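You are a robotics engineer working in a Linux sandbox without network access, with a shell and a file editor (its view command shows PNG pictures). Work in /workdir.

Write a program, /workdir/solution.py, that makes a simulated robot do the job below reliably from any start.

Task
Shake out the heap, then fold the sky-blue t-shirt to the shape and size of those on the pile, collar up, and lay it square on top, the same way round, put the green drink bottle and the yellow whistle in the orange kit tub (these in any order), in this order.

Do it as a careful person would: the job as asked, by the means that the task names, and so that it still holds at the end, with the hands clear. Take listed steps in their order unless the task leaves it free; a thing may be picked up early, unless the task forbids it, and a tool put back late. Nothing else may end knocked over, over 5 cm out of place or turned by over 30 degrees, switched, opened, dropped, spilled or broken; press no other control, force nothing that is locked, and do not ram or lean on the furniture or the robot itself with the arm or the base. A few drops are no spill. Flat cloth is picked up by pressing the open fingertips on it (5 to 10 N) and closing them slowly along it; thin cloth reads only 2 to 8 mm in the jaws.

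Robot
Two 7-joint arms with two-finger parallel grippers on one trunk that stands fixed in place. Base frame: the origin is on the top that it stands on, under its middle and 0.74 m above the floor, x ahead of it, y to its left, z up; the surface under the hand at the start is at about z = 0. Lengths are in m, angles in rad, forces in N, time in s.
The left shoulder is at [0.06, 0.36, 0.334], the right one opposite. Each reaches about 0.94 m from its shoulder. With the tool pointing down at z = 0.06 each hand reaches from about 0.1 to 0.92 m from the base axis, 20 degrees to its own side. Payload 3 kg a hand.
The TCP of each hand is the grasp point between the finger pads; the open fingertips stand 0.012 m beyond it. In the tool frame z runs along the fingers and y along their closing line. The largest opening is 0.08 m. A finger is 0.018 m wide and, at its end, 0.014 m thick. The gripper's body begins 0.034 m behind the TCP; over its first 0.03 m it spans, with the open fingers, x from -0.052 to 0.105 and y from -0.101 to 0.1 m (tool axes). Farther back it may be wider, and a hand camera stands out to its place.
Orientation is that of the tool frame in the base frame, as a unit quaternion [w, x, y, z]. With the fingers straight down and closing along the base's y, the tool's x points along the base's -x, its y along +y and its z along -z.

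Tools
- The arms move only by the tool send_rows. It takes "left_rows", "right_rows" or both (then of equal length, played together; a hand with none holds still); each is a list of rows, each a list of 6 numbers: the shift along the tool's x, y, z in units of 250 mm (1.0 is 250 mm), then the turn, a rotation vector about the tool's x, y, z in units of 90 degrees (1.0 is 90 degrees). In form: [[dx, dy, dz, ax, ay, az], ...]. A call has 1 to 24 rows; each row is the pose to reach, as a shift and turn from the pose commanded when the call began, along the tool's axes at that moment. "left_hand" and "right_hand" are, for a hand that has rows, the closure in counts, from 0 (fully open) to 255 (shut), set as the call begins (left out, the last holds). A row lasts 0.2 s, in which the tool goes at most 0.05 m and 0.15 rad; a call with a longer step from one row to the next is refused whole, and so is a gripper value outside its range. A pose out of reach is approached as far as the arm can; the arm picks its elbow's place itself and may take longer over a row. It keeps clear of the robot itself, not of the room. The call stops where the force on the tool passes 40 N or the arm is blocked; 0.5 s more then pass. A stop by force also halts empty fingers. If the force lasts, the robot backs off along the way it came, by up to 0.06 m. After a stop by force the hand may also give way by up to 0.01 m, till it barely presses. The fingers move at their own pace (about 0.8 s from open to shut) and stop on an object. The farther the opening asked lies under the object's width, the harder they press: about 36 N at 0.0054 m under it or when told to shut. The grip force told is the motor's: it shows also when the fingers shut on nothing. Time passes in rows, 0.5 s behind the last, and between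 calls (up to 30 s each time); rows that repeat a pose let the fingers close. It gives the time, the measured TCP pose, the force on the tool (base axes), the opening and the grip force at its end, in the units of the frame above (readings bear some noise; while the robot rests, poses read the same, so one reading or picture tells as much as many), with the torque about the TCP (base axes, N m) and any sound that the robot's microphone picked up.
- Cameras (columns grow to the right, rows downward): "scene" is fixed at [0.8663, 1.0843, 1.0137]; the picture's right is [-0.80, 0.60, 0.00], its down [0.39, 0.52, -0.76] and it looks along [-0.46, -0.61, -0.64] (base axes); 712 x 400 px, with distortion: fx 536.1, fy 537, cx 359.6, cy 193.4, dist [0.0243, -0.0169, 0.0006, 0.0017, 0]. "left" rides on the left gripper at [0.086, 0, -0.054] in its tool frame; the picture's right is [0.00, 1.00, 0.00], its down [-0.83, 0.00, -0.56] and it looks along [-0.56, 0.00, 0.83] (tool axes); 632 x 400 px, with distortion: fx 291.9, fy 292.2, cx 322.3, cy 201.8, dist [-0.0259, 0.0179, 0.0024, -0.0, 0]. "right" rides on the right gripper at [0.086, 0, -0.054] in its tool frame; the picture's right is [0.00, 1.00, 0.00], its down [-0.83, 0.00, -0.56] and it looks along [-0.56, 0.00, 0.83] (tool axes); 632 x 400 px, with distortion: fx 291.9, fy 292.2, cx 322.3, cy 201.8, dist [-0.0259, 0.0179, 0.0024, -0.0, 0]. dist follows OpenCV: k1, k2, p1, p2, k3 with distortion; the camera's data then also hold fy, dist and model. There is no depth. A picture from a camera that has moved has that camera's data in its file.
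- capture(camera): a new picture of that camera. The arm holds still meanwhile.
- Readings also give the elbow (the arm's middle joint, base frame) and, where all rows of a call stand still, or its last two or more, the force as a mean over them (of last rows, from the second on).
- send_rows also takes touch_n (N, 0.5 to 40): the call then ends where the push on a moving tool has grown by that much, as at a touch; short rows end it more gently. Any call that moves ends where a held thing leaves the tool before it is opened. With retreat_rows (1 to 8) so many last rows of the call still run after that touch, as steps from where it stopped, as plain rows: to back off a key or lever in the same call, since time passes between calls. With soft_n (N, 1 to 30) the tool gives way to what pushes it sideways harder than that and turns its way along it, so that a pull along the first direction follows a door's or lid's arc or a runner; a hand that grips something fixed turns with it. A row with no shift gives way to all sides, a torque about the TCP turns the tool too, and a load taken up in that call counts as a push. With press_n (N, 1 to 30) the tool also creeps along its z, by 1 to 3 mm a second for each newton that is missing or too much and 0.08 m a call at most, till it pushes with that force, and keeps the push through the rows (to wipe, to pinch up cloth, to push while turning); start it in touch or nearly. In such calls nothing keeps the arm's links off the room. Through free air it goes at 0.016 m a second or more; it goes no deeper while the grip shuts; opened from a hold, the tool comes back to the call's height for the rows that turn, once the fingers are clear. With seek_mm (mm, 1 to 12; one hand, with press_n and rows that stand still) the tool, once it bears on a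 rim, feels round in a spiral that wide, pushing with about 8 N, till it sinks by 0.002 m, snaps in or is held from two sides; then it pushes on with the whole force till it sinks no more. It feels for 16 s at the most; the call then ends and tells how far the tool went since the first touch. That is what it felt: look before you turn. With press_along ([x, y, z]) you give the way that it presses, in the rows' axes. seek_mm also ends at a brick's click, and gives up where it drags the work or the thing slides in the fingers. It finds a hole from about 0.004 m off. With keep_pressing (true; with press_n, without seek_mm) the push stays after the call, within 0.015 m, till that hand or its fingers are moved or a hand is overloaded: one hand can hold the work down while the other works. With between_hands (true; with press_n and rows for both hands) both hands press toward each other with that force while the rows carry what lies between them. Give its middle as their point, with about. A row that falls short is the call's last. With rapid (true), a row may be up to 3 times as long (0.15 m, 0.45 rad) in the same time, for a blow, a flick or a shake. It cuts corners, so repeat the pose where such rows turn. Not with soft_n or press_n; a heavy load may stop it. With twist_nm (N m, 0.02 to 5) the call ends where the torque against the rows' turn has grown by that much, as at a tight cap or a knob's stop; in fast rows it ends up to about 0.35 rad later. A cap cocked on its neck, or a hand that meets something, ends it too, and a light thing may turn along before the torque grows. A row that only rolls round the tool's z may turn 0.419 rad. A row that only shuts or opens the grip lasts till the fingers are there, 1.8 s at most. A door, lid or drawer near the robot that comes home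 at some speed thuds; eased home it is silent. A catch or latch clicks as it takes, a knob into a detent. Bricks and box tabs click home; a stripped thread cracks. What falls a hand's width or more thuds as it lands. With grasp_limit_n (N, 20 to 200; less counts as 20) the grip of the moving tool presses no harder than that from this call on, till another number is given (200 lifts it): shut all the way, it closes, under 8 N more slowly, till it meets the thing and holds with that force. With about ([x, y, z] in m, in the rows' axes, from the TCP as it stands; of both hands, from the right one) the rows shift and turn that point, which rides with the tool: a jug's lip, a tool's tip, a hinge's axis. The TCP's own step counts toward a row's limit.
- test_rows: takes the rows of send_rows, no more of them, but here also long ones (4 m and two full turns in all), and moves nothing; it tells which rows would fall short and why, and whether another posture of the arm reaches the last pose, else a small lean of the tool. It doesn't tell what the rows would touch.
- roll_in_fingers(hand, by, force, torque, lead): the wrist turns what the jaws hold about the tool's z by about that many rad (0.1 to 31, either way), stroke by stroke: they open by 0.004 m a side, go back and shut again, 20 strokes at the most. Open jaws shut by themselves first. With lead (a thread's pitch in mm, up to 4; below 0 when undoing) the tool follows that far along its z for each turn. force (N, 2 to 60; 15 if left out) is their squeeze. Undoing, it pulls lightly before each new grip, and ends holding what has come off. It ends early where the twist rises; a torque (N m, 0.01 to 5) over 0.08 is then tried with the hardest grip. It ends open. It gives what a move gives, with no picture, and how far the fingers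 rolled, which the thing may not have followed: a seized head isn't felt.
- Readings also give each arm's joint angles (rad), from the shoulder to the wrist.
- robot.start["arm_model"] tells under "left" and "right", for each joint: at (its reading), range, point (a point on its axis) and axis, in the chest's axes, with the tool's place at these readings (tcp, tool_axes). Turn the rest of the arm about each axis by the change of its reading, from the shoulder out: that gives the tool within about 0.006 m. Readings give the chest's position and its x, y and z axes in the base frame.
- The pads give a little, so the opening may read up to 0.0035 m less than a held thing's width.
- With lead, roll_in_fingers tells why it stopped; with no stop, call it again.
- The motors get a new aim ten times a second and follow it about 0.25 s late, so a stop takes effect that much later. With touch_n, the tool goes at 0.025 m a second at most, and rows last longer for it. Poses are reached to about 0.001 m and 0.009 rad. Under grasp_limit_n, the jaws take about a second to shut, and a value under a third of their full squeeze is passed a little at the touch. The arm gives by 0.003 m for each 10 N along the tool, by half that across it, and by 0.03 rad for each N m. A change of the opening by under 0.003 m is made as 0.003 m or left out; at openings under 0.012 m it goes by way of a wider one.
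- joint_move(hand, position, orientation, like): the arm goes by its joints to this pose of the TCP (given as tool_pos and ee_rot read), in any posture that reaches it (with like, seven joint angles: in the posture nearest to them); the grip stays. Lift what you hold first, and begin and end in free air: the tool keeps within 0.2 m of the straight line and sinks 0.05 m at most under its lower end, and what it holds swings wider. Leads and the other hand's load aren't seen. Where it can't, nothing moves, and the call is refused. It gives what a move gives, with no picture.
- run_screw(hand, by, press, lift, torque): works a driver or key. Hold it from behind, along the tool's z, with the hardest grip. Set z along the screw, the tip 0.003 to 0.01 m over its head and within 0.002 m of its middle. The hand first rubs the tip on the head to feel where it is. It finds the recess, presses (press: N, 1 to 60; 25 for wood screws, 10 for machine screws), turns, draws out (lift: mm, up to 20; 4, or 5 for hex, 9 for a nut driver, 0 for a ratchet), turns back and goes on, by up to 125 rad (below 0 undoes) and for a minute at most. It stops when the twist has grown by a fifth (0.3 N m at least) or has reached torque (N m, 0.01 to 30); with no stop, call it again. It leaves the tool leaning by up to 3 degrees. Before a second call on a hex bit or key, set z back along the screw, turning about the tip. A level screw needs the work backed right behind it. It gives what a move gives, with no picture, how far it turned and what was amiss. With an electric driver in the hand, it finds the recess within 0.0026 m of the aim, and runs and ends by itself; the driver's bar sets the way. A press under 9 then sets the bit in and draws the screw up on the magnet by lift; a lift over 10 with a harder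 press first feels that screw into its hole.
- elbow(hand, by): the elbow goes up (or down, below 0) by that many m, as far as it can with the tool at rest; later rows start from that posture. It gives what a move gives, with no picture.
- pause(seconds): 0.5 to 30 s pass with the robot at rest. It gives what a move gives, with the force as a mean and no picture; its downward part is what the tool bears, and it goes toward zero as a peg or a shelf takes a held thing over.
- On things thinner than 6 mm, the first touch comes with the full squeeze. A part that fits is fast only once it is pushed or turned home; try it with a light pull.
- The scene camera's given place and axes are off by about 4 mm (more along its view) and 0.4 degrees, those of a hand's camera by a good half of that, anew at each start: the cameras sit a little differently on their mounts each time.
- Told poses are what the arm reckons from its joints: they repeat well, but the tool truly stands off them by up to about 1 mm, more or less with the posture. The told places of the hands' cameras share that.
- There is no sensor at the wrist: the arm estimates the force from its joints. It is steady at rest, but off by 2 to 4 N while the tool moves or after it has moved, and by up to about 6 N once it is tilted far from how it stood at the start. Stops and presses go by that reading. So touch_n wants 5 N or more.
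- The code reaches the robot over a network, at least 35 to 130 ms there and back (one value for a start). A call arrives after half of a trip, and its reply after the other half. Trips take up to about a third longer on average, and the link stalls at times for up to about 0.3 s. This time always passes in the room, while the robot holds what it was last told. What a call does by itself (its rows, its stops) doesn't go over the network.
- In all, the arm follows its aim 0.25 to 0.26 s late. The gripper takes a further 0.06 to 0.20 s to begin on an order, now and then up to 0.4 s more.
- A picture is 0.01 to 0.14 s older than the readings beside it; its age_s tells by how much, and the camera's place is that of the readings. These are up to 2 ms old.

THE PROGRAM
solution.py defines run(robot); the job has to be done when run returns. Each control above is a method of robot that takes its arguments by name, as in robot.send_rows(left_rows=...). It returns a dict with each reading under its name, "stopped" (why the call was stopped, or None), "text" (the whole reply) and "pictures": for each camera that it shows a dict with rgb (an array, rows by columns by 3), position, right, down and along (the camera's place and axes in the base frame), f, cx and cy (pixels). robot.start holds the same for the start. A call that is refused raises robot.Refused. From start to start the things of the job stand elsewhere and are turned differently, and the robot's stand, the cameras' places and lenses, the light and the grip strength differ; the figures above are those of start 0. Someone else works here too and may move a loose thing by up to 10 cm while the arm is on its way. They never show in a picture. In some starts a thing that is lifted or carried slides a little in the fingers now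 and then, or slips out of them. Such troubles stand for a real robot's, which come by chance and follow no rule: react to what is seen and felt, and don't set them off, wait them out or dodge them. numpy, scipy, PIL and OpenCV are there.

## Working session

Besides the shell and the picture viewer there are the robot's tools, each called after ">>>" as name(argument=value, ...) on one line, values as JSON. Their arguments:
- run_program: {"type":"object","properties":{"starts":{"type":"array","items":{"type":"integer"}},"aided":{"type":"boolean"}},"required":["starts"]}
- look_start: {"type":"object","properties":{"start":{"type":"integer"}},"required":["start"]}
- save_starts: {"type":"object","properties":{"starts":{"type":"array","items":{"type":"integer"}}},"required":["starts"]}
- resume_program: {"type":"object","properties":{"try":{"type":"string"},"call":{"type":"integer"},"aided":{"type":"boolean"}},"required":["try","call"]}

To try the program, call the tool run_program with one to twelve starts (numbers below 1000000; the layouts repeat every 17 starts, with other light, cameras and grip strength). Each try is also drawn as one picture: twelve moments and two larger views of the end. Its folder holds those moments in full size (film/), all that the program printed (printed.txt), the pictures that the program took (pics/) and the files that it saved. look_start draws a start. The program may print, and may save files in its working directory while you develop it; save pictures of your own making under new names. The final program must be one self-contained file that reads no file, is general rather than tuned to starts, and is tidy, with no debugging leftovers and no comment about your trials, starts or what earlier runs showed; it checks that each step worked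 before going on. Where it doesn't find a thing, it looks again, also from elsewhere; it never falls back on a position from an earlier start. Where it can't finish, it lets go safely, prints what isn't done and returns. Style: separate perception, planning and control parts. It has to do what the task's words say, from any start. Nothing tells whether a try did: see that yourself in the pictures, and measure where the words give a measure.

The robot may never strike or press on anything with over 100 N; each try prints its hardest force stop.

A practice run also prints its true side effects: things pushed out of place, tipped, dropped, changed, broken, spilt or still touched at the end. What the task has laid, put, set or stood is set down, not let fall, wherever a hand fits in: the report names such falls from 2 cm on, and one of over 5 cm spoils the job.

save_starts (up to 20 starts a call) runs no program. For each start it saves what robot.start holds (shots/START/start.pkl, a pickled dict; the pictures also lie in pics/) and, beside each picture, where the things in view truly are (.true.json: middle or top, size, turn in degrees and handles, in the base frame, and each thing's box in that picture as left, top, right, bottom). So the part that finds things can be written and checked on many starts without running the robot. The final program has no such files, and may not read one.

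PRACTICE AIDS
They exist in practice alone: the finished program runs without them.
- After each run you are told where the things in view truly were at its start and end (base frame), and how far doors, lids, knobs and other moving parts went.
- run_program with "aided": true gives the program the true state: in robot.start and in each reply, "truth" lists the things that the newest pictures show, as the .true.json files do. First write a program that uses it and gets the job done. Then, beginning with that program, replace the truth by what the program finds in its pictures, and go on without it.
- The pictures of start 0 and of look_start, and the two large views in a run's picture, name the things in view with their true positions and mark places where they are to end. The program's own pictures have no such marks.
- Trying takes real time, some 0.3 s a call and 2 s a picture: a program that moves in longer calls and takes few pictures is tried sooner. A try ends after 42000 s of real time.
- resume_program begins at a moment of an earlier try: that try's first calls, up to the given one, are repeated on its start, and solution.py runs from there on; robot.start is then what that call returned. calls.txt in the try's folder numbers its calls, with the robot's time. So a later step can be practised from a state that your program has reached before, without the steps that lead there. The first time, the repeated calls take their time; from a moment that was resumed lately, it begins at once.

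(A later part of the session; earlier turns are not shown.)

>>> run_program(starts=[0,1,2,9,10,12,13,15], aided=true)

```text
start 0: the program ran to its end; ended at 77 s after 82 calls; force stops 0; side effects: none; picture: runs/009_start0/film.png
truly, at the start (base frame, m): sky-blue t-shirt middle [0.371, 0.65, 0.032], its own corners (two of the hem, then the upper outer ends) [[0.368, 0.571, 0.001], [0.367, 0.643, 0.001], [0.474, 0.69, 0.001], [0.289, 0.602, 0.001]], the middle of its top edge [0.401, 0.731, 0.005], 21% lying open; green drink bottle middle [0.243, 0.091, 0.07], turned 150.0 degrees; tub top [0.137, -0.11, 0.012], turned -90.0 degrees; yellow whistle middle [0.251, -0.194, 0.018], turned -34.0 degrees; folded white t-shirt middle [0.106, 0.566, 0.039], turned -89.0 degrees; folded blue t-shirt middle [0.104, 0.57, 0.018], turned -91.0 degrees; shirt board middle [0.103, 0.569, 0.004], turned -90.0 degrees
truly, at the end (base frame, m): sky-blue t-shirt middle [0.371, 0.65, 0.032], its own corners (two of the hem, then the upper outer ends) [[0.368, 0.571, 0.001], [0.367, 0.643, 0.001], [0.474, 0.69, 0.001], [0.289, 0.602, 0.001]], the middle of its top edge [0.401, 0.731, 0.005], 21% lying open; green drink bottle middle [0.28, -0.383, 0.07], turned 105.0 degrees; tub top [0.133, -0.112, 0.012], turned -91.0 degrees; yellow whistle middle [0.11, -0.155, 0.022], turned -15.0 degrees; folded white t-shirt middle [0.106, 0.566, 0.039], turned -89.0 degrees; folded blue t-shirt middle [0.104, 0.57, 0.018], turned -91.0 degrees; shirt board middle [0.103, 0.569, 0.004], turned -90.0 degrees
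ok

start 1: the program ran to its end; ended at 91 s after 67 calls; force stops 0; side effects: none; picture: runs/009_start1/film.png
truly, at the start (base frame, m): sky-blue t-shirt middle [0.513, 0.064, 0.032], its own corners (two of the hem, then the upper outer ends) [[0.434, 0.06, 0.001], [0.506, 0.069, 0.001], [0.562, -0.034, 0.001], [0.458, 0.141, 0.001]], the middle of its top edge [0.597, 0.042, 0.005], 20% lying open; green drink bottle middle [0.471, 0.221, 0.027], turned -172.0 degrees; tub top [0.563, 0.415, 0.012], turned 94.0 degrees; yellow whistle middle [0.443, 0.469, 0.018], turned 155.0 degrees; orange kit tub middle [0.563, 0.415, 0.033], turned 94.0 degrees; football kit board middle [0.52, 0.412, 0.004], turned 94.0 degrees
truly, at the end (base frame, m): sky-blue t-shirt middle [0.513, 0.064, 0.032], its own corners (two of the hem, then the upper outer ends) [[0.434, 0.06, 0.001], [0.506, 0.069, 0.001], [0.562, -0.034, 0.001], [0.458, 0.141, 0.001]], the middle of its top edge [0.597, 0.042, 0.005], 20% lying open; green drink bottle middle [0.57, 0.422, 0.039], turned -19.0 degrees; yellow whistle middle [0.544, 0.459, 0.021], turned 164.0 degrees; football kit board middle [0.52, 0.412, 0.004], turned 94.0 degrees; orange kit tub middle [0.563, 0.415, 0.033], turned 94.0 degrees; folded white t-shirt middle [0.568, -0.31, 0.039], turned 102.0 degrees; folded blue t-shirt middle [0.569, -0.319, 0.018], turned 100.0 degrees; shirt board middle [0.572, -0.312, 0.004], turned 101.0 degrees
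ok

start 2: the program ran to its end; ended at 92 s after 71 calls; force stops 0; side effects: none; picture: runs/009_start2/film.png
truly, at the start (base frame, m): sky-blue t-shirt middle [0.513, -0.086, 0.032], its own corners (two of the hem, then the upper outer ends) [[0.434, -0.09, 0.001], [0.506, -0.081, 0.001], [0.562, -0.184, 0.001], [0.458, -0.009, 0.001]], the middle of its top edge [0.597, -0.108, 0.005], 20% lying open; green drink bottle middle [0.466, 0.195, 0.078], turned 94.0 degrees; tub top [0.579, 0.254, 0.012], turned 94.0 degrees; yellow whistle middle [0.428, 0.3, 0.019], turned 99.0 degrees; orange kit tub middle [0.579, 0.254, 0.033], turned 94.0 degrees; football kit board middle [0.537, 0.251, 0.004], turned 94.0 degrees
truly, at the end (base frame, m): sky-blue t-shirt middle [0.513, -0.086, 0.032], its own corners (two of the hem, then the upper outer ends) [[0.434, -0.09, 0.001], [0.506, -0.081, 0.001], [0.562, -0.184, 0.001], [0.458, -0.009, 0.001]], the middle of its top edge [0.597, -0.108, 0.005], 20% lying open; green drink bottle middle [0.577, 0.284, 0.082], turned 79.0 degrees; tub top [0.577, 0.253, 0.012], turned 94.0 degrees; yellow whistle middle [0.558, 0.205, 0.022], turned -9.0 degrees; folded white t-shirt middle [0.463, -0.477, 0.039], turned 96.0 degrees; folded blue t-shirt middle [0.463, -0.484, 0.018], turned 93.0 degrees; shirt board middle [0.466, -0.48, 0.004], turned 94.0 degrees; football kit board middle [0.538, 0.25, 0.004], turned 94.0 degrees; orange kit tub middle [0.577, 0.253, 0.033], turned 94.0 degrees
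ok

start 9: the program ran to its end; ended at 110 s after 81 calls; force stops 0; side effects: none; picture: runs/009_start9/film.png
truly, at the start (base frame, m): sky-blue t-shirt middle [0.317, -0.449, 0.032], its own corners (two of the hem, then the upper outer ends) [[0.299, -0.372, 0.001], [0.319, -0.442, 0.001], [0.228, -0.514, 0.001], [0.383, -0.383, 0.001]], the middle of its top edge [0.308, -0.536, 0.005], 20% lying open; green drink bottle middle [0.52, 0.175, 0.027], turned 4.0 degrees; tub top [0.563, 0.36, 0.012], turned 90.0 degrees; yellow whistle middle [0.416, 0.462, 0.01], turned -99.0 degrees; orange kit tub middle [0.563, 0.36, 0.033], turned 90.0 degrees; football kit board middle [0.52, 0.36, 0.004], turned 90.0 degrees; folded white t-shirt middle [0.593, -0.33, 0.039], turned 94.0 degrees; folded blue t-shirt middle [0.592, -0.335, 0.018], turned 92.0 degrees; shirt board middle [0.596, -0.333, 0.004], turned 93.0 degrees
truly, at the end (base frame, m): sky-blue t-shirt middle [0.317, -0.449, 0.032], its own corners (two of the hem, then the upper outer ends) [[0.299, -0.372, 0.001], [0.319, -0.442, 0.001], [0.228, -0.514, 0.001], [0.383, -0.383, 0.001]], the middle of its top edge [0.308, -0.536, 0.005], 20% lying open; green drink bottle middle [0.566, 0.365, 0.039], turned -158.0 degrees; yellow whistle middle [0.596, 0.409, 0.022], turned 165.0 degrees; football kit board middle [0.52, 0.36, 0.004], turned 90.0 degrees; orange kit tub middle [0.568, 0.361, 0.033], turned 89.0 degrees; folded white t-shirt middle [0.593, -0.33, 0.039], turned 94.0 degrees; folded blue t-shirt middle [0.592, -0.335, 0.018], turned 92.0 degrees; shirt board middle [0.596, -0.333, 0.004], turned 93.0 degrees
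ok

start 10: the program ran to its end; ended at 94 s after 81 calls; force stops 1, the hardest at 40 N; side effects: none; picture: runs/009_start10/film.png
truly, at the start (base frame, m): sky-blue t-shirt middle [0.263, -0.51, 0.032], its own corners (two of the hem, then the upper outer ends) [[0.281, -0.433, 0.001], [0.268, -0.505, 0.001], [0.155, -0.531, 0.001], [0.352, -0.479, 0.001]], the middle of its top edge [0.218, -0.585, 0.005], 20% lying open; green drink bottle middle [0.408, 0.211, 0.078], turned 86.0 degrees; tub top [0.529, 0.253, 0.012], turned 86.0 degrees; yellow whistle middle [0.429, 0.363, 0.011], turned -129.0 degrees; folded white t-shirt middle [0.54, -0.451, 0.039], turned 93.0 degrees; folded blue t-shirt middle [0.54, -0.456, 0.018], turned 90.0 degrees; shirt board middle [0.543, -0.454, 0.004], turned 92.0 degrees; orange kit tub middle [0.529, 0.253, 0.033], turned 86.0 degrees; football kit board middle [0.486, 0.256, 0.004], turned 86.0 degrees
truly, at the end (base frame, m): sky-blue t-shirt middle [0.263, -0.51, 0.032], its own corners (two of the hem, then the upper outer ends) [[0.281, -0.433, 0.001], [0.268, -0.505, 0.001], [0.155, -0.531, 0.001], [0.352, -0.479, 0.001]], the middle of its top edge [0.218, -0.585, 0.005], 20% lying open; green drink bottle middle [0.533, 0.227, 0.082], turned 119.0 degrees; tub top [0.528, 0.253, 0.012], turned 87.0 degrees; yellow whistle middle [0.518, 0.301, 0.022], turned 163.0 degrees; folded white t-shirt middle [0.54, -0.451, 0.039], turned 93.0 degrees; folded blue t-shirt middle [0.54, -0.456, 0.018], turned 90.0 degrees; shirt board middle [0.543, -0.454, 0.004], turned 92.0 degrees; football kit board middle [0.486, 0.254, 0.004], turned 87.0 degrees; orange kit tub middle [0.528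, 0.253, 0.033], turned 87.0 degrees
ok

start 12: the program ran to its end; ended at 96 s after 76 calls; force stops 0; side effects: none; picture: runs/009_start12/film.png
truly, at the start (base frame, m): sky-blue t-shirt middle [0.513, -0.086, 0.032], its own corners (two of the hem, then the upper outer ends) [[0.434, -0.09, 0.001], [0.506, -0.081, 0.001], [0.562, -0.184, 0.001], [0.458, -0.009, 0.001]], the middle of its top edge [0.597, -0.108, 0.005], 20% lying open; green drink bottle middle [0.497, 0.11, 0.07], turned -9.0 degrees; tub top [0.563, 0.26, 0.012], turned 90.0 degrees; yellow whistle middle [0.413, 0.352, 0.015], turned -60.0 degrees; orange kit tub middle [0.563, 0.26, 0.033], turned 90.0 degrees; football kit board middle [0.52, 0.26, 0.004], turned 90.0 degrees
truly, at the end (base frame, m): sky-blue t-shirt middle [0.513, -0.086, 0.032], its own corners (two of the hem, then the upper outer ends) [[0.434, -0.09, 0.001], [0.506, -0.081, 0.001], [0.562, -0.184, 0.001], [0.458, -0.009, 0.001]], the middle of its top edge [0.597, -0.108, 0.005], 20% lying open; green drink bottle middle [0.567, 0.235, 0.082], turned 21.0 degrees; yellow whistle middle [0.549, 0.305, 0.022], turned 163.0 degrees; folded white t-shirt middle [0.559, -0.484, 0.039], turned 116.0 degrees; folded blue t-shirt middle [0.562, -0.484, 0.018], turned 113.0 degrees; shirt board middle [0.563, -0.486, 0.004], turned 115.0 degrees; football kit board middle [0.521, 0.258, 0.004], turned 91.0 degrees; orange kit tub middle [0.563, 0.259, 0.033], turned 91.0 degrees
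ok

start 13: the program ran to its end; ended at 113 s after 94 calls; force stops 0; side effects: none; picture: runs/009_start13/film.png
truly, at the start (base frame, m): sky-blue t-shirt middle [0.513, -0.036, 0.032], its own corners (two of the hem, then the upper outer ends) [[0.434, -0.04, 0.001], [0.506, -0.031, 0.001], [0.562, -0.134, 0.001], [0.458, 0.041, 0.001]], the middle of its top edge [0.597, -0.058, 0.005], 20% lying open; green drink bottle middle [0.445, 0.26, 0.078], turned 90.0 degrees; tub top [0.563, 0.31, 0.012], turned 90.0 degrees; yellow whistle middle [0.462, 0.336, 0.018], turned -141.0 degrees; orange kit tub middle [0.563, 0.31, 0.033], turned 90.0 degrees; football kit board middle [0.52, 0.31, 0.004], turned 90.0 degrees; folded white t-shirt middle [0.566, -0.378, 0.039], turned 104.0 degrees; folded blue t-shirt middle [0.567, -0.387, 0.018], turned 101.0 degrees; shirt board middle [0.569, -0.38, 0.004], turned 103.0 degrees
truly, at the end (base frame, m): sky-blue t-shirt middle [0.513, -0.036, 0.032], its own corners (two of the hem, then the upper outer ends) [[0.434, -0.04, 0.001], [0.506, -0.031, 0.001], [0.562, -0.134, 0.001], [0.458, 0.041, 0.001]], the middle of its top edge [0.597, -0.058, 0.005], 20% lying open; green drink bottle middle [0.565, 0.284, 0.082], turned 75.0 degrees; tub top [0.563, 0.311, 0.012], turned 90.0 degrees; yellow whistle middle [0.549, 0.356, 0.022], turned 166.0 degrees; folded white t-shirt middle [0.566, -0.378, 0.039], turned 104.0 degrees; folded blue t-shirt middle [0.567, -0.387, 0.018], turned 101.0 degrees; football kit board middle [0.52, 0.31, 0.004], turned 90.0 degrees; shirt board middle [0.569, -0.38, 0.004], turned 103.0 degrees; orange kit tub middle [0.563, 0.311, 0.033],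 turned 90.0 degrees
ok

start 15: the program ran to its end; ended at 256 s after 278 calls; force stops 0; side effects: none; picture: runs/009_start15/film.png
truly, at the start (base frame, m): sky-blue t-shirt middle [0.308, 0.635, 0.032], its own corners (two of the hem, then the upper outer ends) [[0.312, 0.556, 0.001], [0.304, 0.628, 0.001], [0.407, 0.684, 0.001], [0.231, 0.58, 0.001]], the middle of its top edge [0.331, 0.719, 0.005], 21% lying open; green drink bottle middle [0.205, -0.109, 0.078], turned -85.0 degrees; tub top [0.092, -0.168, 0.012], turned -85.0 degrees; yellow whistle middle [0.217, -0.243, 0.018], turned -50.0 degrees
truly, at the end (base frame, m): sky-blue t-shirt middle [0.308, 0.635, 0.032], its own corners (two of the hem, then the upper outer ends) [[0.312, 0.556, 0.001], [0.304, 0.628, 0.001], [0.407, 0.684, 0.001], [0.231, 0.58, 0.001]], the middle of its top edge [0.331, 0.719, 0.005], 21% lying open; green drink bottle middle [0.203, -0.105, 0.078], turned -83.0 degrees; tub top [0.092, -0.169, 0.012], turned -86.0 degrees; yellow whistle middle [0.216, -0.243, 0.018], turned -48.0 degrees; folded white t-shirt middle [0.056, 0.576, 0.039], turned -88.0 degrees
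ok
```

```bash
cd /workdir; for k in 0 15; do echo == $k; grep -v 'capture\|   h0' runs/009_start$k/log.txt | cut -c1-210 | sed 's/approached as far as the arm can//' | head -$((k==0?92:50)) | awk '!/survey/' ; done; grep 'STOP\|>> _transfer\|shows' runs/009_start10/log.txt runs/009_start13/log.txt | cut -c1-220
```

```text
== 0
[4] look/travel t=4.2 real=17 L=[0.344 0.077 0.329] F=[-2  2  0] g=0.0799 R=[ 0.37 -0.46  0.33] F=[1 0 1] g=0.0799
  >> item Item(frame=Frame(origin=array([0.24 , 0.093]), angle=0.0), z=0.124, standing=True)
  >> plan_parking [ 0.28 -0.38]
[6] g/_feasible/travel t=6.4 real=25 L=[0.369 0.46  0.33 ] F=[-1 -1  2] g=0.0799 R=[ 0.37 -0.46  0.33] F=[ 2  0 -1] g=0.0799
[7] test_rows left hand would fall short: row 9, 10 (row 9: the arm would meet the other arm; short by 0.068 m and 0.122 rad; another posture of the arm reaches the last pose)
[8] test_rows left hand would fall short: row 9, 10 (row 9: the arm would meet the other arm; short by 0.069 m and 0.0 rad; another posture of the arm reaches the last pose)
[9] test_rows left hand would fall short: row 11 (row 11: the arm would meet the other arm; short by 0.067 m and 0.0 rad; another posture of the arm reaches the last pose)
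[10] test_rows left hand would fall short: row 11, 12 (row 11: the arm would meet the other arm; short by 0.066 m and 0.105 rad; another posture of the arm reaches the last pose)
[11] test_rows left hand would fall short: row 10, 11 (row 10: the arm would meet the other arm; short by 0.069 m and 0.227 rad; another posture of the arm reaches the last pose)
[12] test_rows left hand would fall short: row 10, 11 (row 10: the arm would meet the other arm; short by 0.066 m and 0.227 rad; another posture of the arm reaches the last pose)
[13] test_rows left hand would fall short: row 9, 10 (row 9: the arm would meet the other arm; short by 0.07 m and 0.122 rad; another posture of the arm reaches the last pose)
[14] test_rows left hand would fall short: row 11, 12 (row 11: the arm would meet the other arm; short by 0.067 m and 0.122 rad; another posture of the arm reaches the last pose)
[15] test_rows left hand would fall short: row 9, 10 (row 9: the arm would meet the other arm; short by 0.07 m and 0.122 rad; another posture of the arm reaches the last pose)
[16] test_rows left hand would fall short: row 14, 15 (row 14: the arm would meet the other arm; short by 0.066 m and 0.105 rad; another posture of the arm reaches the last pose)
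[17] test_rows left hand would fall short: row 12 (row 12: the arm would meet the other arm; short by 0.066 m and 0.209 rad; another posture of the arm reaches the last pose)
[18] test_rows left hand would fall short: row 15, 16 (row 15: the arm would meet the other arm; short by 0.065 m and 0.209 rad; another posture of the arm reaches the last pose)
  >> _feasible ('left', [[0.24, 0.093, 0.124, -0.785, 0.0], [0.28, -0.38, 0.124, -1.571, 0.0]])
[19] g/_transfer/travel t=9.2 real=58 L=[0.24  0.094 0.214] F=[-2  1  0] g=0.0799
  >> shows_at True
[21] park_bottle/g/_transfer t=10.2 real=62 L=[0.24  0.093 0.159] F=[-2  0  1] g=0.0799
[22] park_bottle/g/_transfer/feel_down t=12.2 real=68 L=[0.24  0.093 0.124] F=[-2  1  0] g=0.0799
[23] park_bottle/g/_transfer/squeeze t=14.0 real=77 L=[0.24  0.093 0.124] F=[-3  0 -1] g=0.0398
[24] park_bottle/g/_transfer/_carry t=17.8 real=96 L=[ 0.28  -0.38   0.181] F=[-2 -1 -2] g=0.0398
[25] g/_transfer/_carry/feel_down t=21.3 real=115 L=[ 0.28  -0.38   0.124] F=[ 0  0 -2] g=0.0398 STOP=stopped in row 14 (left hand): the force on the tool changed by as much as was asked; the commanded pose now
[26] park_bottle/g/_transfer/squeeze t=22.5 real=121 L=[ 0.28  -0.38   0.124] F=[ 0 -1  0] g=0.0487
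[27] park_bottle/g/_transfer t=23.4 real=124 L=[ 0.279 -0.379  0.191] F=[-2 -4 -6] g=0.0487
  >> _transfer True
      ['left hand out of reach, : row 1 (row 1: the arm would meet the other arm; short by 0.086 m and 0.175 rad)']
[33] look/travel t=31.2 real=156 L=[0.142 0.657 0.36 ] F=[-2 -2  1] g=0.0797 R=[ 0.37 -0.46  0.33] F=[-1  1  1] g=0.0799
  >> pile Box(frame=Frame(origin=array([0.102, 0.563]), angle=np.float64(-3.1037621418569605)), size=array([0.19 , 0.229]))
[35] look/travel t=33.3 real=164 L=[0.451 0.663 0.361] F=[-2  1  1] g=0.0797 R=[ 0.37  -0.461  0.33 ] F=[-1 -1  1] g=0.0799
[40] look/travel t=37.0 real=179 L=[0.372 0.461 0.328] F=[-2  0  1] g=0.0797 R=[ 0.347 -0.195  0.331] F=[1 0 0] g=0.0799
  >> item Item(frame=Frame(origin=array([ 0.256, -0.19 ]), angle=-1.8481791846825182), z=0.016, standing=False)
[42] look/travel t=38.5 real=185 L=[0.372 0.46  0.328] F=[-2 -1  0] g=0.0797 R=[ 0.322 -0.103  0.351] F=[ 3  1 -4] g=0.0799
  >> tub Frame(origin=array([ 0.135, -0.114]), angle=np.float64(1.5764642930082715))
[44] g/_feasible/travel t=41.3 real=195 L=[0.372 0.46  0.328] F=[-2 -1  0] g=0.0797 R=[ 0.371 -0.46   0.33 ] F=[ 2 -1 -1] g=0.0799
[45] test_rows every row is in reach
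  >> _feasible ('left', [[0.256, -0.19, 0.016, -1.848, 0.0], [0.118, -0.148, 0.016, -1.565, 0.0]])
[46] g/_transfer/travel t=44.1 real=205 L=[ 0.256 -0.19   0.105] F=[-3  1  0] g=0.0547
  >> shows_at True
[48] pack/_put_in_tub/g/_transfer t=45.2 real=209 L=[ 0.257 -0.19   0.051] F=[-3  0  1] g=0.0547
[49] _put_in_tub/g/_transfer/feel_down t=47.3 real=218 L=[ 0.258 -0.19   0.024] F=[-3  0  2] g=0.0547 STOP=stopped in row 8 (left hand): the force on the tool changed by as much as was asked; the commanded pose
[50] pack/_put_in_tub/g/_transfer t=48.1 real=222 L=[ 0.257 -0.19   0.027] F=[-2 -2  0] g=0.0547
[51] _put_in_tub/g/_transfer/squeeze t=49.9 real=230 L=[ 0.257 -0.19   0.027] F=[-2 -1  0] g=0.0225
[52] _put_in_tub/g/_transfer/_carry t=52.2 real=244 L=[ 0.117 -0.146  0.096] F=[-2  1  0] g=0.0224
[53] g/_transfer/_carry/feel_down t=55.8 real=261 L=[ 0.117 -0.147  0.032] F=[-3 -1 -1] g=0.0224 STOP=stopped in row 15 (left hand): the force on the tool changed by as much as was asked; the commanded pose now
[54] _put_in_tub/g/_transfer/squeeze t=57.0 real=267 L=[ 0.117 -0.147  0.032] F=[-2 -2  0] g=0.0314
[55] pack/_put_in_tub/g/_transfer t=58.1 real=270 L=[ 0.118 -0.146  0.103] F=[-3  0  0] g=0.0314
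  >> _transfer True
[56] look/travel t=61.1 real=280 L=[0.37  0.46  0.331] F=[-2  1  1] g=0.0798 R=[ 0.322 -0.114  0.322] F=[ 0  2 -1] g=0.0799
  >> item Item(frame=Frame(origin=array([ 0.106, -0.15 ]), angle=-1.53936289427035), z=0.016, standing=False)
[58] look/travel t=62.6 real=286 L=[0.37  0.46  0.331] F=[-2  1  1] g=0.0798 R=[ 0.321 -0.102  0.352] F=[ 3  2 -2] g=0.0799
  >> tub Frame(origin=array([ 0.131, -0.116]), angle=np.float64(1.5707962783101204))
[60] look/travel t=64.1 real=292 L=[0.371 0.46  0.331] F=[-2  0 -1] g=0.0798 R=[ 0.36  -0.379  0.334] F=[ 1  1 -1] g=0.0799
  >> item Item(frame=Frame(origin=array([ 0.28 , -0.387]), angle=0.0), z=0.124, standing=True)
[62] look/travel t=66.3 real=299 L=[0.371 0.46  0.331] F=[-2  0  0] g=0.0798 R=[ 0.321 -0.103  0.351] F=[ 2  1 -2] g=0.0799
  >> tub Frame(origin=array([ 0.131, -0.116]), angle=np.float64(1.5707963281506698))
[64] g/_feasible/travel t=69.2 real=309 L=[0.371 0.46  0.33 ] F=[-2 -1  0] g=0.0798 R=[ 0.37 -0.46  0.33] F=[ 0 -1 -1] g=0.0799
[65] test_rows left hand would fall short: row 7, 8, 9, 10, 11 (row 7: the arm would meet the other arm; short by 0.089 m and 0.175 rad; another posture of the arm reaches the last pose)
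[66] test_rows left hand would fall short: row 7, 8, 9, 10, 11, 12, 13 (row 7: the arm would meet the other arm; short by 0.089 m and 0.175 rad; another posture of the arm reaches the last pose)
[67] test_rows left hand would fall short: row 7, 8, 9, 10, 11, 12, 13 (row 7: the arm would meet the other arm; short by 0.089 m and 0.07 rad; another posture of the arm reaches the last pose)
[68] test_rows left hand would fall short: row 7, 8, 9, 10, 11, 12, 13, 14 (row 7: the arm would meet the other arm; short by 0.089 m and 0.07 rad; another posture of the arm reaches the last pose)
[69] test_rows left hand would fall short: row 7, 8, 9, 10, 11, 12 (row 7: the arm would meet the other arm; short by 0.089 m and 0.175 rad; another posture of the arm reaches the last pose)
[70] test_rows left hand would fall short: row 7, 8, 9, 10, 11, 12 (row 7: the arm would meet the other arm; short by 0.089 m and 0.07 rad; another posture of the arm reaches the last pose)
[71] test_rows left hand would fall short: row 7, 8, 9, 10, 11, 12, 13, 14 (row 7: the arm would meet the other arm; short by 0.089 m and 0.175 rad; another posture of the arm reaches the last pose)
[72] test_rows left hand would fall short: row 8, 9, 10, 11, 12, 13 (row 8: the arm would meet the other arm; short by 0.09 m and 0.244 rad; another posture of the arm reaches the last pose)
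[73] test_rows left hand would fall short: row 7, 8, 9, 10, 11, 12, 13 (row 7: the arm would meet the other arm; short by 0.089 m and 0.07 rad; another posture of the arm reaches the last pose)
[74] test_rows left hand would fall short: row 8, 9, 10, 11, 12 (row 8: the arm would meet the other arm; short by 0.09 m and 0.244 rad; another posture of the arm reaches the last pose)
[75] test_rows left hand would fall short: row 7, 8, 9, 10, 11, 12 (row 7: the arm would meet the other arm; short by 0.089 m and 0.175 rad; another posture of the arm reaches the last pose)
[76] test_rows left hand would fall short: row 7, 8, 9, 10, 11 (row 7: the arm would meet the other arm; short by 0.089 m and 0.07 rad; another posture of the arm reaches the last pose)
  >> _feasible ('left', [[0.28, -0.387, 0.124, -1.571, 0.0], [0.137, -0.088, 0.124, -1.571, 0.0]])
[77] g/_transfer/travel t=73.0 real=348 L=[ 0.29  -0.298  0.226] F=[-3  2 -1] g=0.0798
      ['left hand out of reach, : row 10 (row 10: the arm would meet the other arm; short by 0.09 m and 0.157 rad)']
[78] g/_transfer/travel t=73.7 real=351 L=[ 0.29  -0.298  0.226] F=[-3  1 -1] g=0.0798
      ['left hand out of reach, : row 1 (row 1: the arm would meet the other arm; short by 0.03 m and 0.052 rad)']
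[79] g/_transfer/travel t=74.6 real=354 L=[ 0.29  -0.298  0.226] F=[-3  1 -1] g=0.0798
      ['left hand out of reach, : row 1 (row 1: the arm would meet the other arm; short by 0.03 m and 0.052 rad)']
TROUBLE the hands cannot get to where they are needed
[80] travel t=77.3 real=363 L=[0.367 0.461 0.33 ] F=[-2 -3  1] g=0.0798 R=[ 0.37 -0.46  0.33] F=[ 3 -1 -2] g=0.0799
== 15
[4] look/travel t=4.3 real=15 L=[0.369 0.46  0.33 ] F=[ 0 -2 -1] g=0.0799 R=[ 0.338 -0.098  0.326] F=[1 0 0] g=0.0799
  >> item Item(frame=Frame(origin=array([ 0.204, -0.109]), angle=0.0), z=0.132, standing=True)
  >> plan_parking [ 0.4   -0.325]
[6] g/_feasible/travel t=6.6 real=23 L=[0.369 0.46  0.33 ] F=[ 1 -2 -1] g=0.0799 R=[ 0.37 -0.46  0.33] F=[ 1 -1 -1] g=0.0799
[7] test_rows left hand would fall short: row 10, 11 (row 10: the arm would meet the other arm; short by 0.02 m and 0.052 rad; no clear posture reaches the last pose from here; it does with the tool turned by [
[8] test_rows left hand would fall short: row 10, 11 (row 10: the arm would meet the other arm; short by 0.02 m and 0.0 rad; no clear posture reaches the last pose from here; it does with the tool turned by [-0
[9] test_rows left hand would fall short: row 10, 11 (row 10: the arm would meet the other arm; short by 0.02 m and 0.0 rad; no clear posture reaches the last pose from here; it does with the tool turned by [-0
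[10] test_rows left hand would fall short: row 10, 11 (row 10: the arm would meet the other arm; short by 0.018 m and 0.052 rad; no clear posture reaches the last pose from here; it does with the tool turned by
[11] test_rows left hand would fall short: row 15, 16 (row 15: the arm would meet the other arm; short by 0.018 m and 0.105 rad; no clear posture reaches the last pose from here; it does with the tool turned by
[12] test_rows left hand would fall short: row 12, 13 (row 12: the arm would meet the other arm; short by 0.02 m and 0.105 rad; no clear posture reaches the last pose from here; it does with the tool turned by 
[13] test_rows left hand would fall short: row 13, 14 (row 13: the arm would meet the other arm; short by 0.018 m and 0.052 rad; no clear posture reaches the last pose from here; it does with the tool turned by
[14] test_rows left hand would fall short: row 10, 11 (row 10: the arm would meet the other arm; short by 0.02 m and 0.052 rad; no clear posture reaches the last pose from here; it does with the tool turned by 
[15] test_rows left hand would fall short: row 10, 11 (row 10: the arm would meet the other arm; short by 0.02 m and 0.052 rad; no clear posture reaches the last pose from here; it does with the tool turned by 
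[16] test_rows left hand would fall short: row 10, 11 (row 10: the arm would meet the other arm; short by 0.018 m and 0.052 rad; no clear posture reaches the last pose from here; it does with the tool turned by
[17] test_rows left hand would fall short: row 12, 13 (row 12: the arm would meet the other arm; short by 0.018 m and 0.105 rad; no clear posture reaches the last pose from here; it does with the tool turned by
[18] test_rows left hand would fall short: row 12, 13 (row 12: the arm would meet the other arm; short by 0.018 m and 0.105 rad; no clear posture reaches the last pose from here; it does with the tool turned by
  >> _feasible ('left', [[0.204, -0.109, 0.132, -1.571, 0.0], [0.4, -0.325, 0.132, -0.785, 0.0]])
[19] g/_transfer/travel t=9.9 real=59 L=[ 0.203 -0.109  0.223] F=[ 0 -1 -1] g=0.0799
  >> shows_at True
[21] park_bottle/g/_transfer t=11.0 real=64 L=[ 0.202 -0.11   0.168] F=[ 2 -1 -1] g=0.0799
[22] park_bottle/g/_transfer/feel_down t=13.0 real=71 L=[ 0.203 -0.109  0.132] F=[1 0 0] g=0.0799
[23] park_bottle/g/_transfer/squeeze t=14.8 real=79 L=[ 0.203 -0.109  0.132] F=[ 1  0 -1] g=0.04
[24] park_bottle/g/_transfer/_carry t=17.5 real=93 L=[ 0.387 -0.31   0.202] F=[-1 -1 -4] g=0.04
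      ['left hand out of reach, : row 11 (row 11: the arm would meet the other arm; short by 0.019 m and 0.052 rad)']
[25] park_bottle/g/_transfer/_carry t=20.3 real=109 L=[ 0.204 -0.109  0.191] F=[ 2  1 -3] g=0.04
[26] g/_transfer/_carry/feel_down t=23.7 real=128 L=[ 0.204 -0.11   0.132] F=[ 1  0 -2] g=0.04 STOP=stopped in row 14 (left hand): the force on the tool changed by as much as was asked; the commanded pose now l
[27] park_bottle/g/_transfer/squeeze t=24.9 real=134 L=[ 0.204 -0.11   0.132] F=[ 0  0 -1] g=0.049
[28] park_bottle/g/_transfer t=25.8 real=137 L=[ 0.204 -0.109  0.202] F=[ 0  0 -2] g=0.049
  >> _transfer False
[32] look/travel t=31.4 real=157 L=[0.372 0.459 0.332] F=[ 1  0 -1] g=0.0799 R=[ 0.337 -0.098  0.326] F=[0 0 2] g=0.0799
  >> item Item(frame=Frame(origin=array([ 0.204, -0.108]), angle=0.0), z=0.132, standing=True)
  >> plan_parking [ 0.4   -0.325]
[34] g/_feasible/travel t=33.5 real=165 L=[0.372 0.459 0.332] F=[1 0 0] g=0.0799 R=[ 0.37 -0.46  0.33] F=[ 1  0 -2] g=0.0799
[35] test_rows left hand would fall short: row 10, 11 (row 10: the arm would meet the other arm; short by 0.021 m and 0.052 rad; no clear posture reaches the last pose from here; it does with the tool turned by
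[36] test_rows left hand would fall short: row 10, 11 (row 10: the arm would meet the other arm; short by 0.021 m and 0.0 rad; no clear posture reaches the last pose from here; it does with the tool turned by [
[37] test_rows left hand would fall short: row 10, 11 (row 10: the arm would meet the other arm; short by 0.021 m and 0.0 rad; no clear posture reaches the last pose from here; it does with the tool turned by [
[38] test_rows left hand would fall short: row 10, 11 (row 10: the arm would meet the other arm; short by 0.021 m and 0.052 rad; no clear posture reaches the last pose from here; it does with the tool turned by
[39] test_rows left hand would fall short: row 15, 16 (row 15: the arm would meet the other arm; short by 0.02 m and 0.105 rad; no clear posture reaches the last pose from here; it does with the tool turned by 
[40] test_rows left hand would fall short: row 12, 13 (row 12: the arm would meet the other arm; short by 0.021 m and 0.105 rad; no clear posture reaches the last pose from here; it does with the tool turned by
[41] test_rows left hand would fall short: row 13, 14 (row 13: the arm would meet the other arm; short by 0.02 m and 0.052 rad; no clear posture reaches the last pose from here; it does with the tool turned by 
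[42] test_rows left hand would fall short: row 10, 11 (row 10: the arm would meet the other arm; short by 0.021 m and 0.052 rad; no clear posture reaches the last pose from here; it does with the tool turned by
[43] test_rows left hand would fall short: row 10, 11 (row 10: the arm would meet the other arm; short by 0.021 m and 0.052 rad; no clear posture reaches the last pose from here; it does with the tool turned by
[44] test_rows left hand would fall short: row 10, 11 (row 10: the arm would meet the other arm; short by 0.021 m and 0.052 rad; no clear posture reaches the last pose from here; it does with the tool turned by
[45] test_rows left hand would fall short: row 12, 13 (row 12: the arm would meet the other arm; short by 0.021 m and 0.105 rad; no clear posture reaches the last pose from here; it does with the tool turned by
[46] test_rows left hand would fall short: row 12, 13 (row 12: the arm would meet the other arm; short by 0.019 m and 0.105 rad; no clear posture reaches the last pose from here; it does with the tool turned by
  >> _feasible ('left', [[0.204, -0.108, 0.132, -1.571, 0.0], [0.4, -0.325, 0.132, -0.785, 0.0]])
[47] g/_transfer/travel t=37.0 real=198 L=[ 0.204 -0.107  0.222] F=[0 0 0] g=0.0799
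  >> shows_at True
runs/009_start10/log.txt:  >> shows_at True
runs/009_start10/log.txt:[19] g/_transfer/_carry/feel_down t=23.4 real=105 L=[0.264 0.6   0.127] F=[ 1 -2 -3] g=0.0409 STOP=stopped in row 15 (left hand): the force on the tool changed by as much as was asked; the comman
runs/009_start10/log.txt:  >> _transfer True
runs/009_start10/log.txt:  >> shows_at True
runs/009_start10/log.txt:[41] _put_in_tub/g/_transfer/feel_down t=43.1 real=186 L=[0.437 0.356 0.02 ] F=[ 1 -1  2] g=0.0551 STOP=stopped in row 9 (left hand): the force on the tool passed its limit at 40 N (the readings 
runs/009_start10/log.txt:[45] g/_transfer/_carry/feel_down t=52.6 real=233 L=[0.515 0.287 0.035] F=[ 0  0 -1] g=0.0228 STOP=stopped in row 14 (left hand): the force on the tool changed by as much as was asked; the comman
runs/009_start10/log.txt:  >> _transfer True
runs/009_start10/log.txt:  >> shows_at True
runs/009_start10/log.txt:[64] g/_transfer/_carry/feel_down t=78.2 real=332 L=[0.534 0.225 0.137] F=[ 1  0 -2] g=0.0409 STOP=stopped in row 14 (left hand): the force on the tool changed by as much as was asked; the comman
runs/009_start10/log.txt:  >> _transfer True
runs/009_start13/log.txt:  >> shows_at True
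runs/009_start13/log.txt:[19] g/_transfer/_carry/feel_down t=23.7 real=105 L=[0.31  0.655 0.124] F=[-1  1 -2] g=0.0398 STOP=stopped in row 16 (left hand): the force on the tool changed by as much as was asked; the comman
runs/009_start13/log.txt:  >> _transfer True
runs/009_start13/log.txt:  >> shows_at True
runs/009_start13/log.txt:[41] _put_in_tub/g/_transfer/feel_down t=46.3 real=195 L=[0.468 0.332 0.035] F=[-1  2  0] g=0.0547 STOP=stopped in row 5 (left hand): the force on the tool changed by as much as was asked; the co
runs/009_start13/log.txt:[44] _put_in_tub/g/_transfer/_carry t=49.6 real=209 L=[0.468 0.333 0.091] F=[-2  1 -1] g=0.0 STOP=stopped in row 2 (left hand): the held thing left the tool; the commanded pose is now the measure
runs/009_start13/log.txt:  >> _transfer False
runs/009_start13/log.txt:  >> shows_at True
runs/009_start13/log.txt:[59] _put_in_tub/g/_transfer/feel_down t=64.8 real=264 L=[0.467 0.328 0.024] F=[-2  1  1] g=0.0551 STOP=stopped in row 8 (left hand): the force on the tool changed by as much as was asked; the co
runs/009_start13/log.txt:[63] g/_transfer/_carry/feel_down t=74.2 real=307 L=[0.548 0.347 0.031] F=[0 1 1] g=0.0226 STOP=stopped in row 16 (left hand): the force on the tool changed by as much as was asked; the commanded
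runs/009_start13/log.txt:  >> _transfer True
runs/009_start13/log.txt:  >> shows_at True
runs/009_start13/log.txt:[82] g/_transfer/_carry/feel_down t=101.7 real=414 L=[0.569 0.286 0.138] F=[-1  0 -3] g=0.0398 STOP=stopped in row 14 (left hand): the force on the tool changed by as much as was asked; the comma
runs/009_start13/log.txt:  >> _transfer True
```

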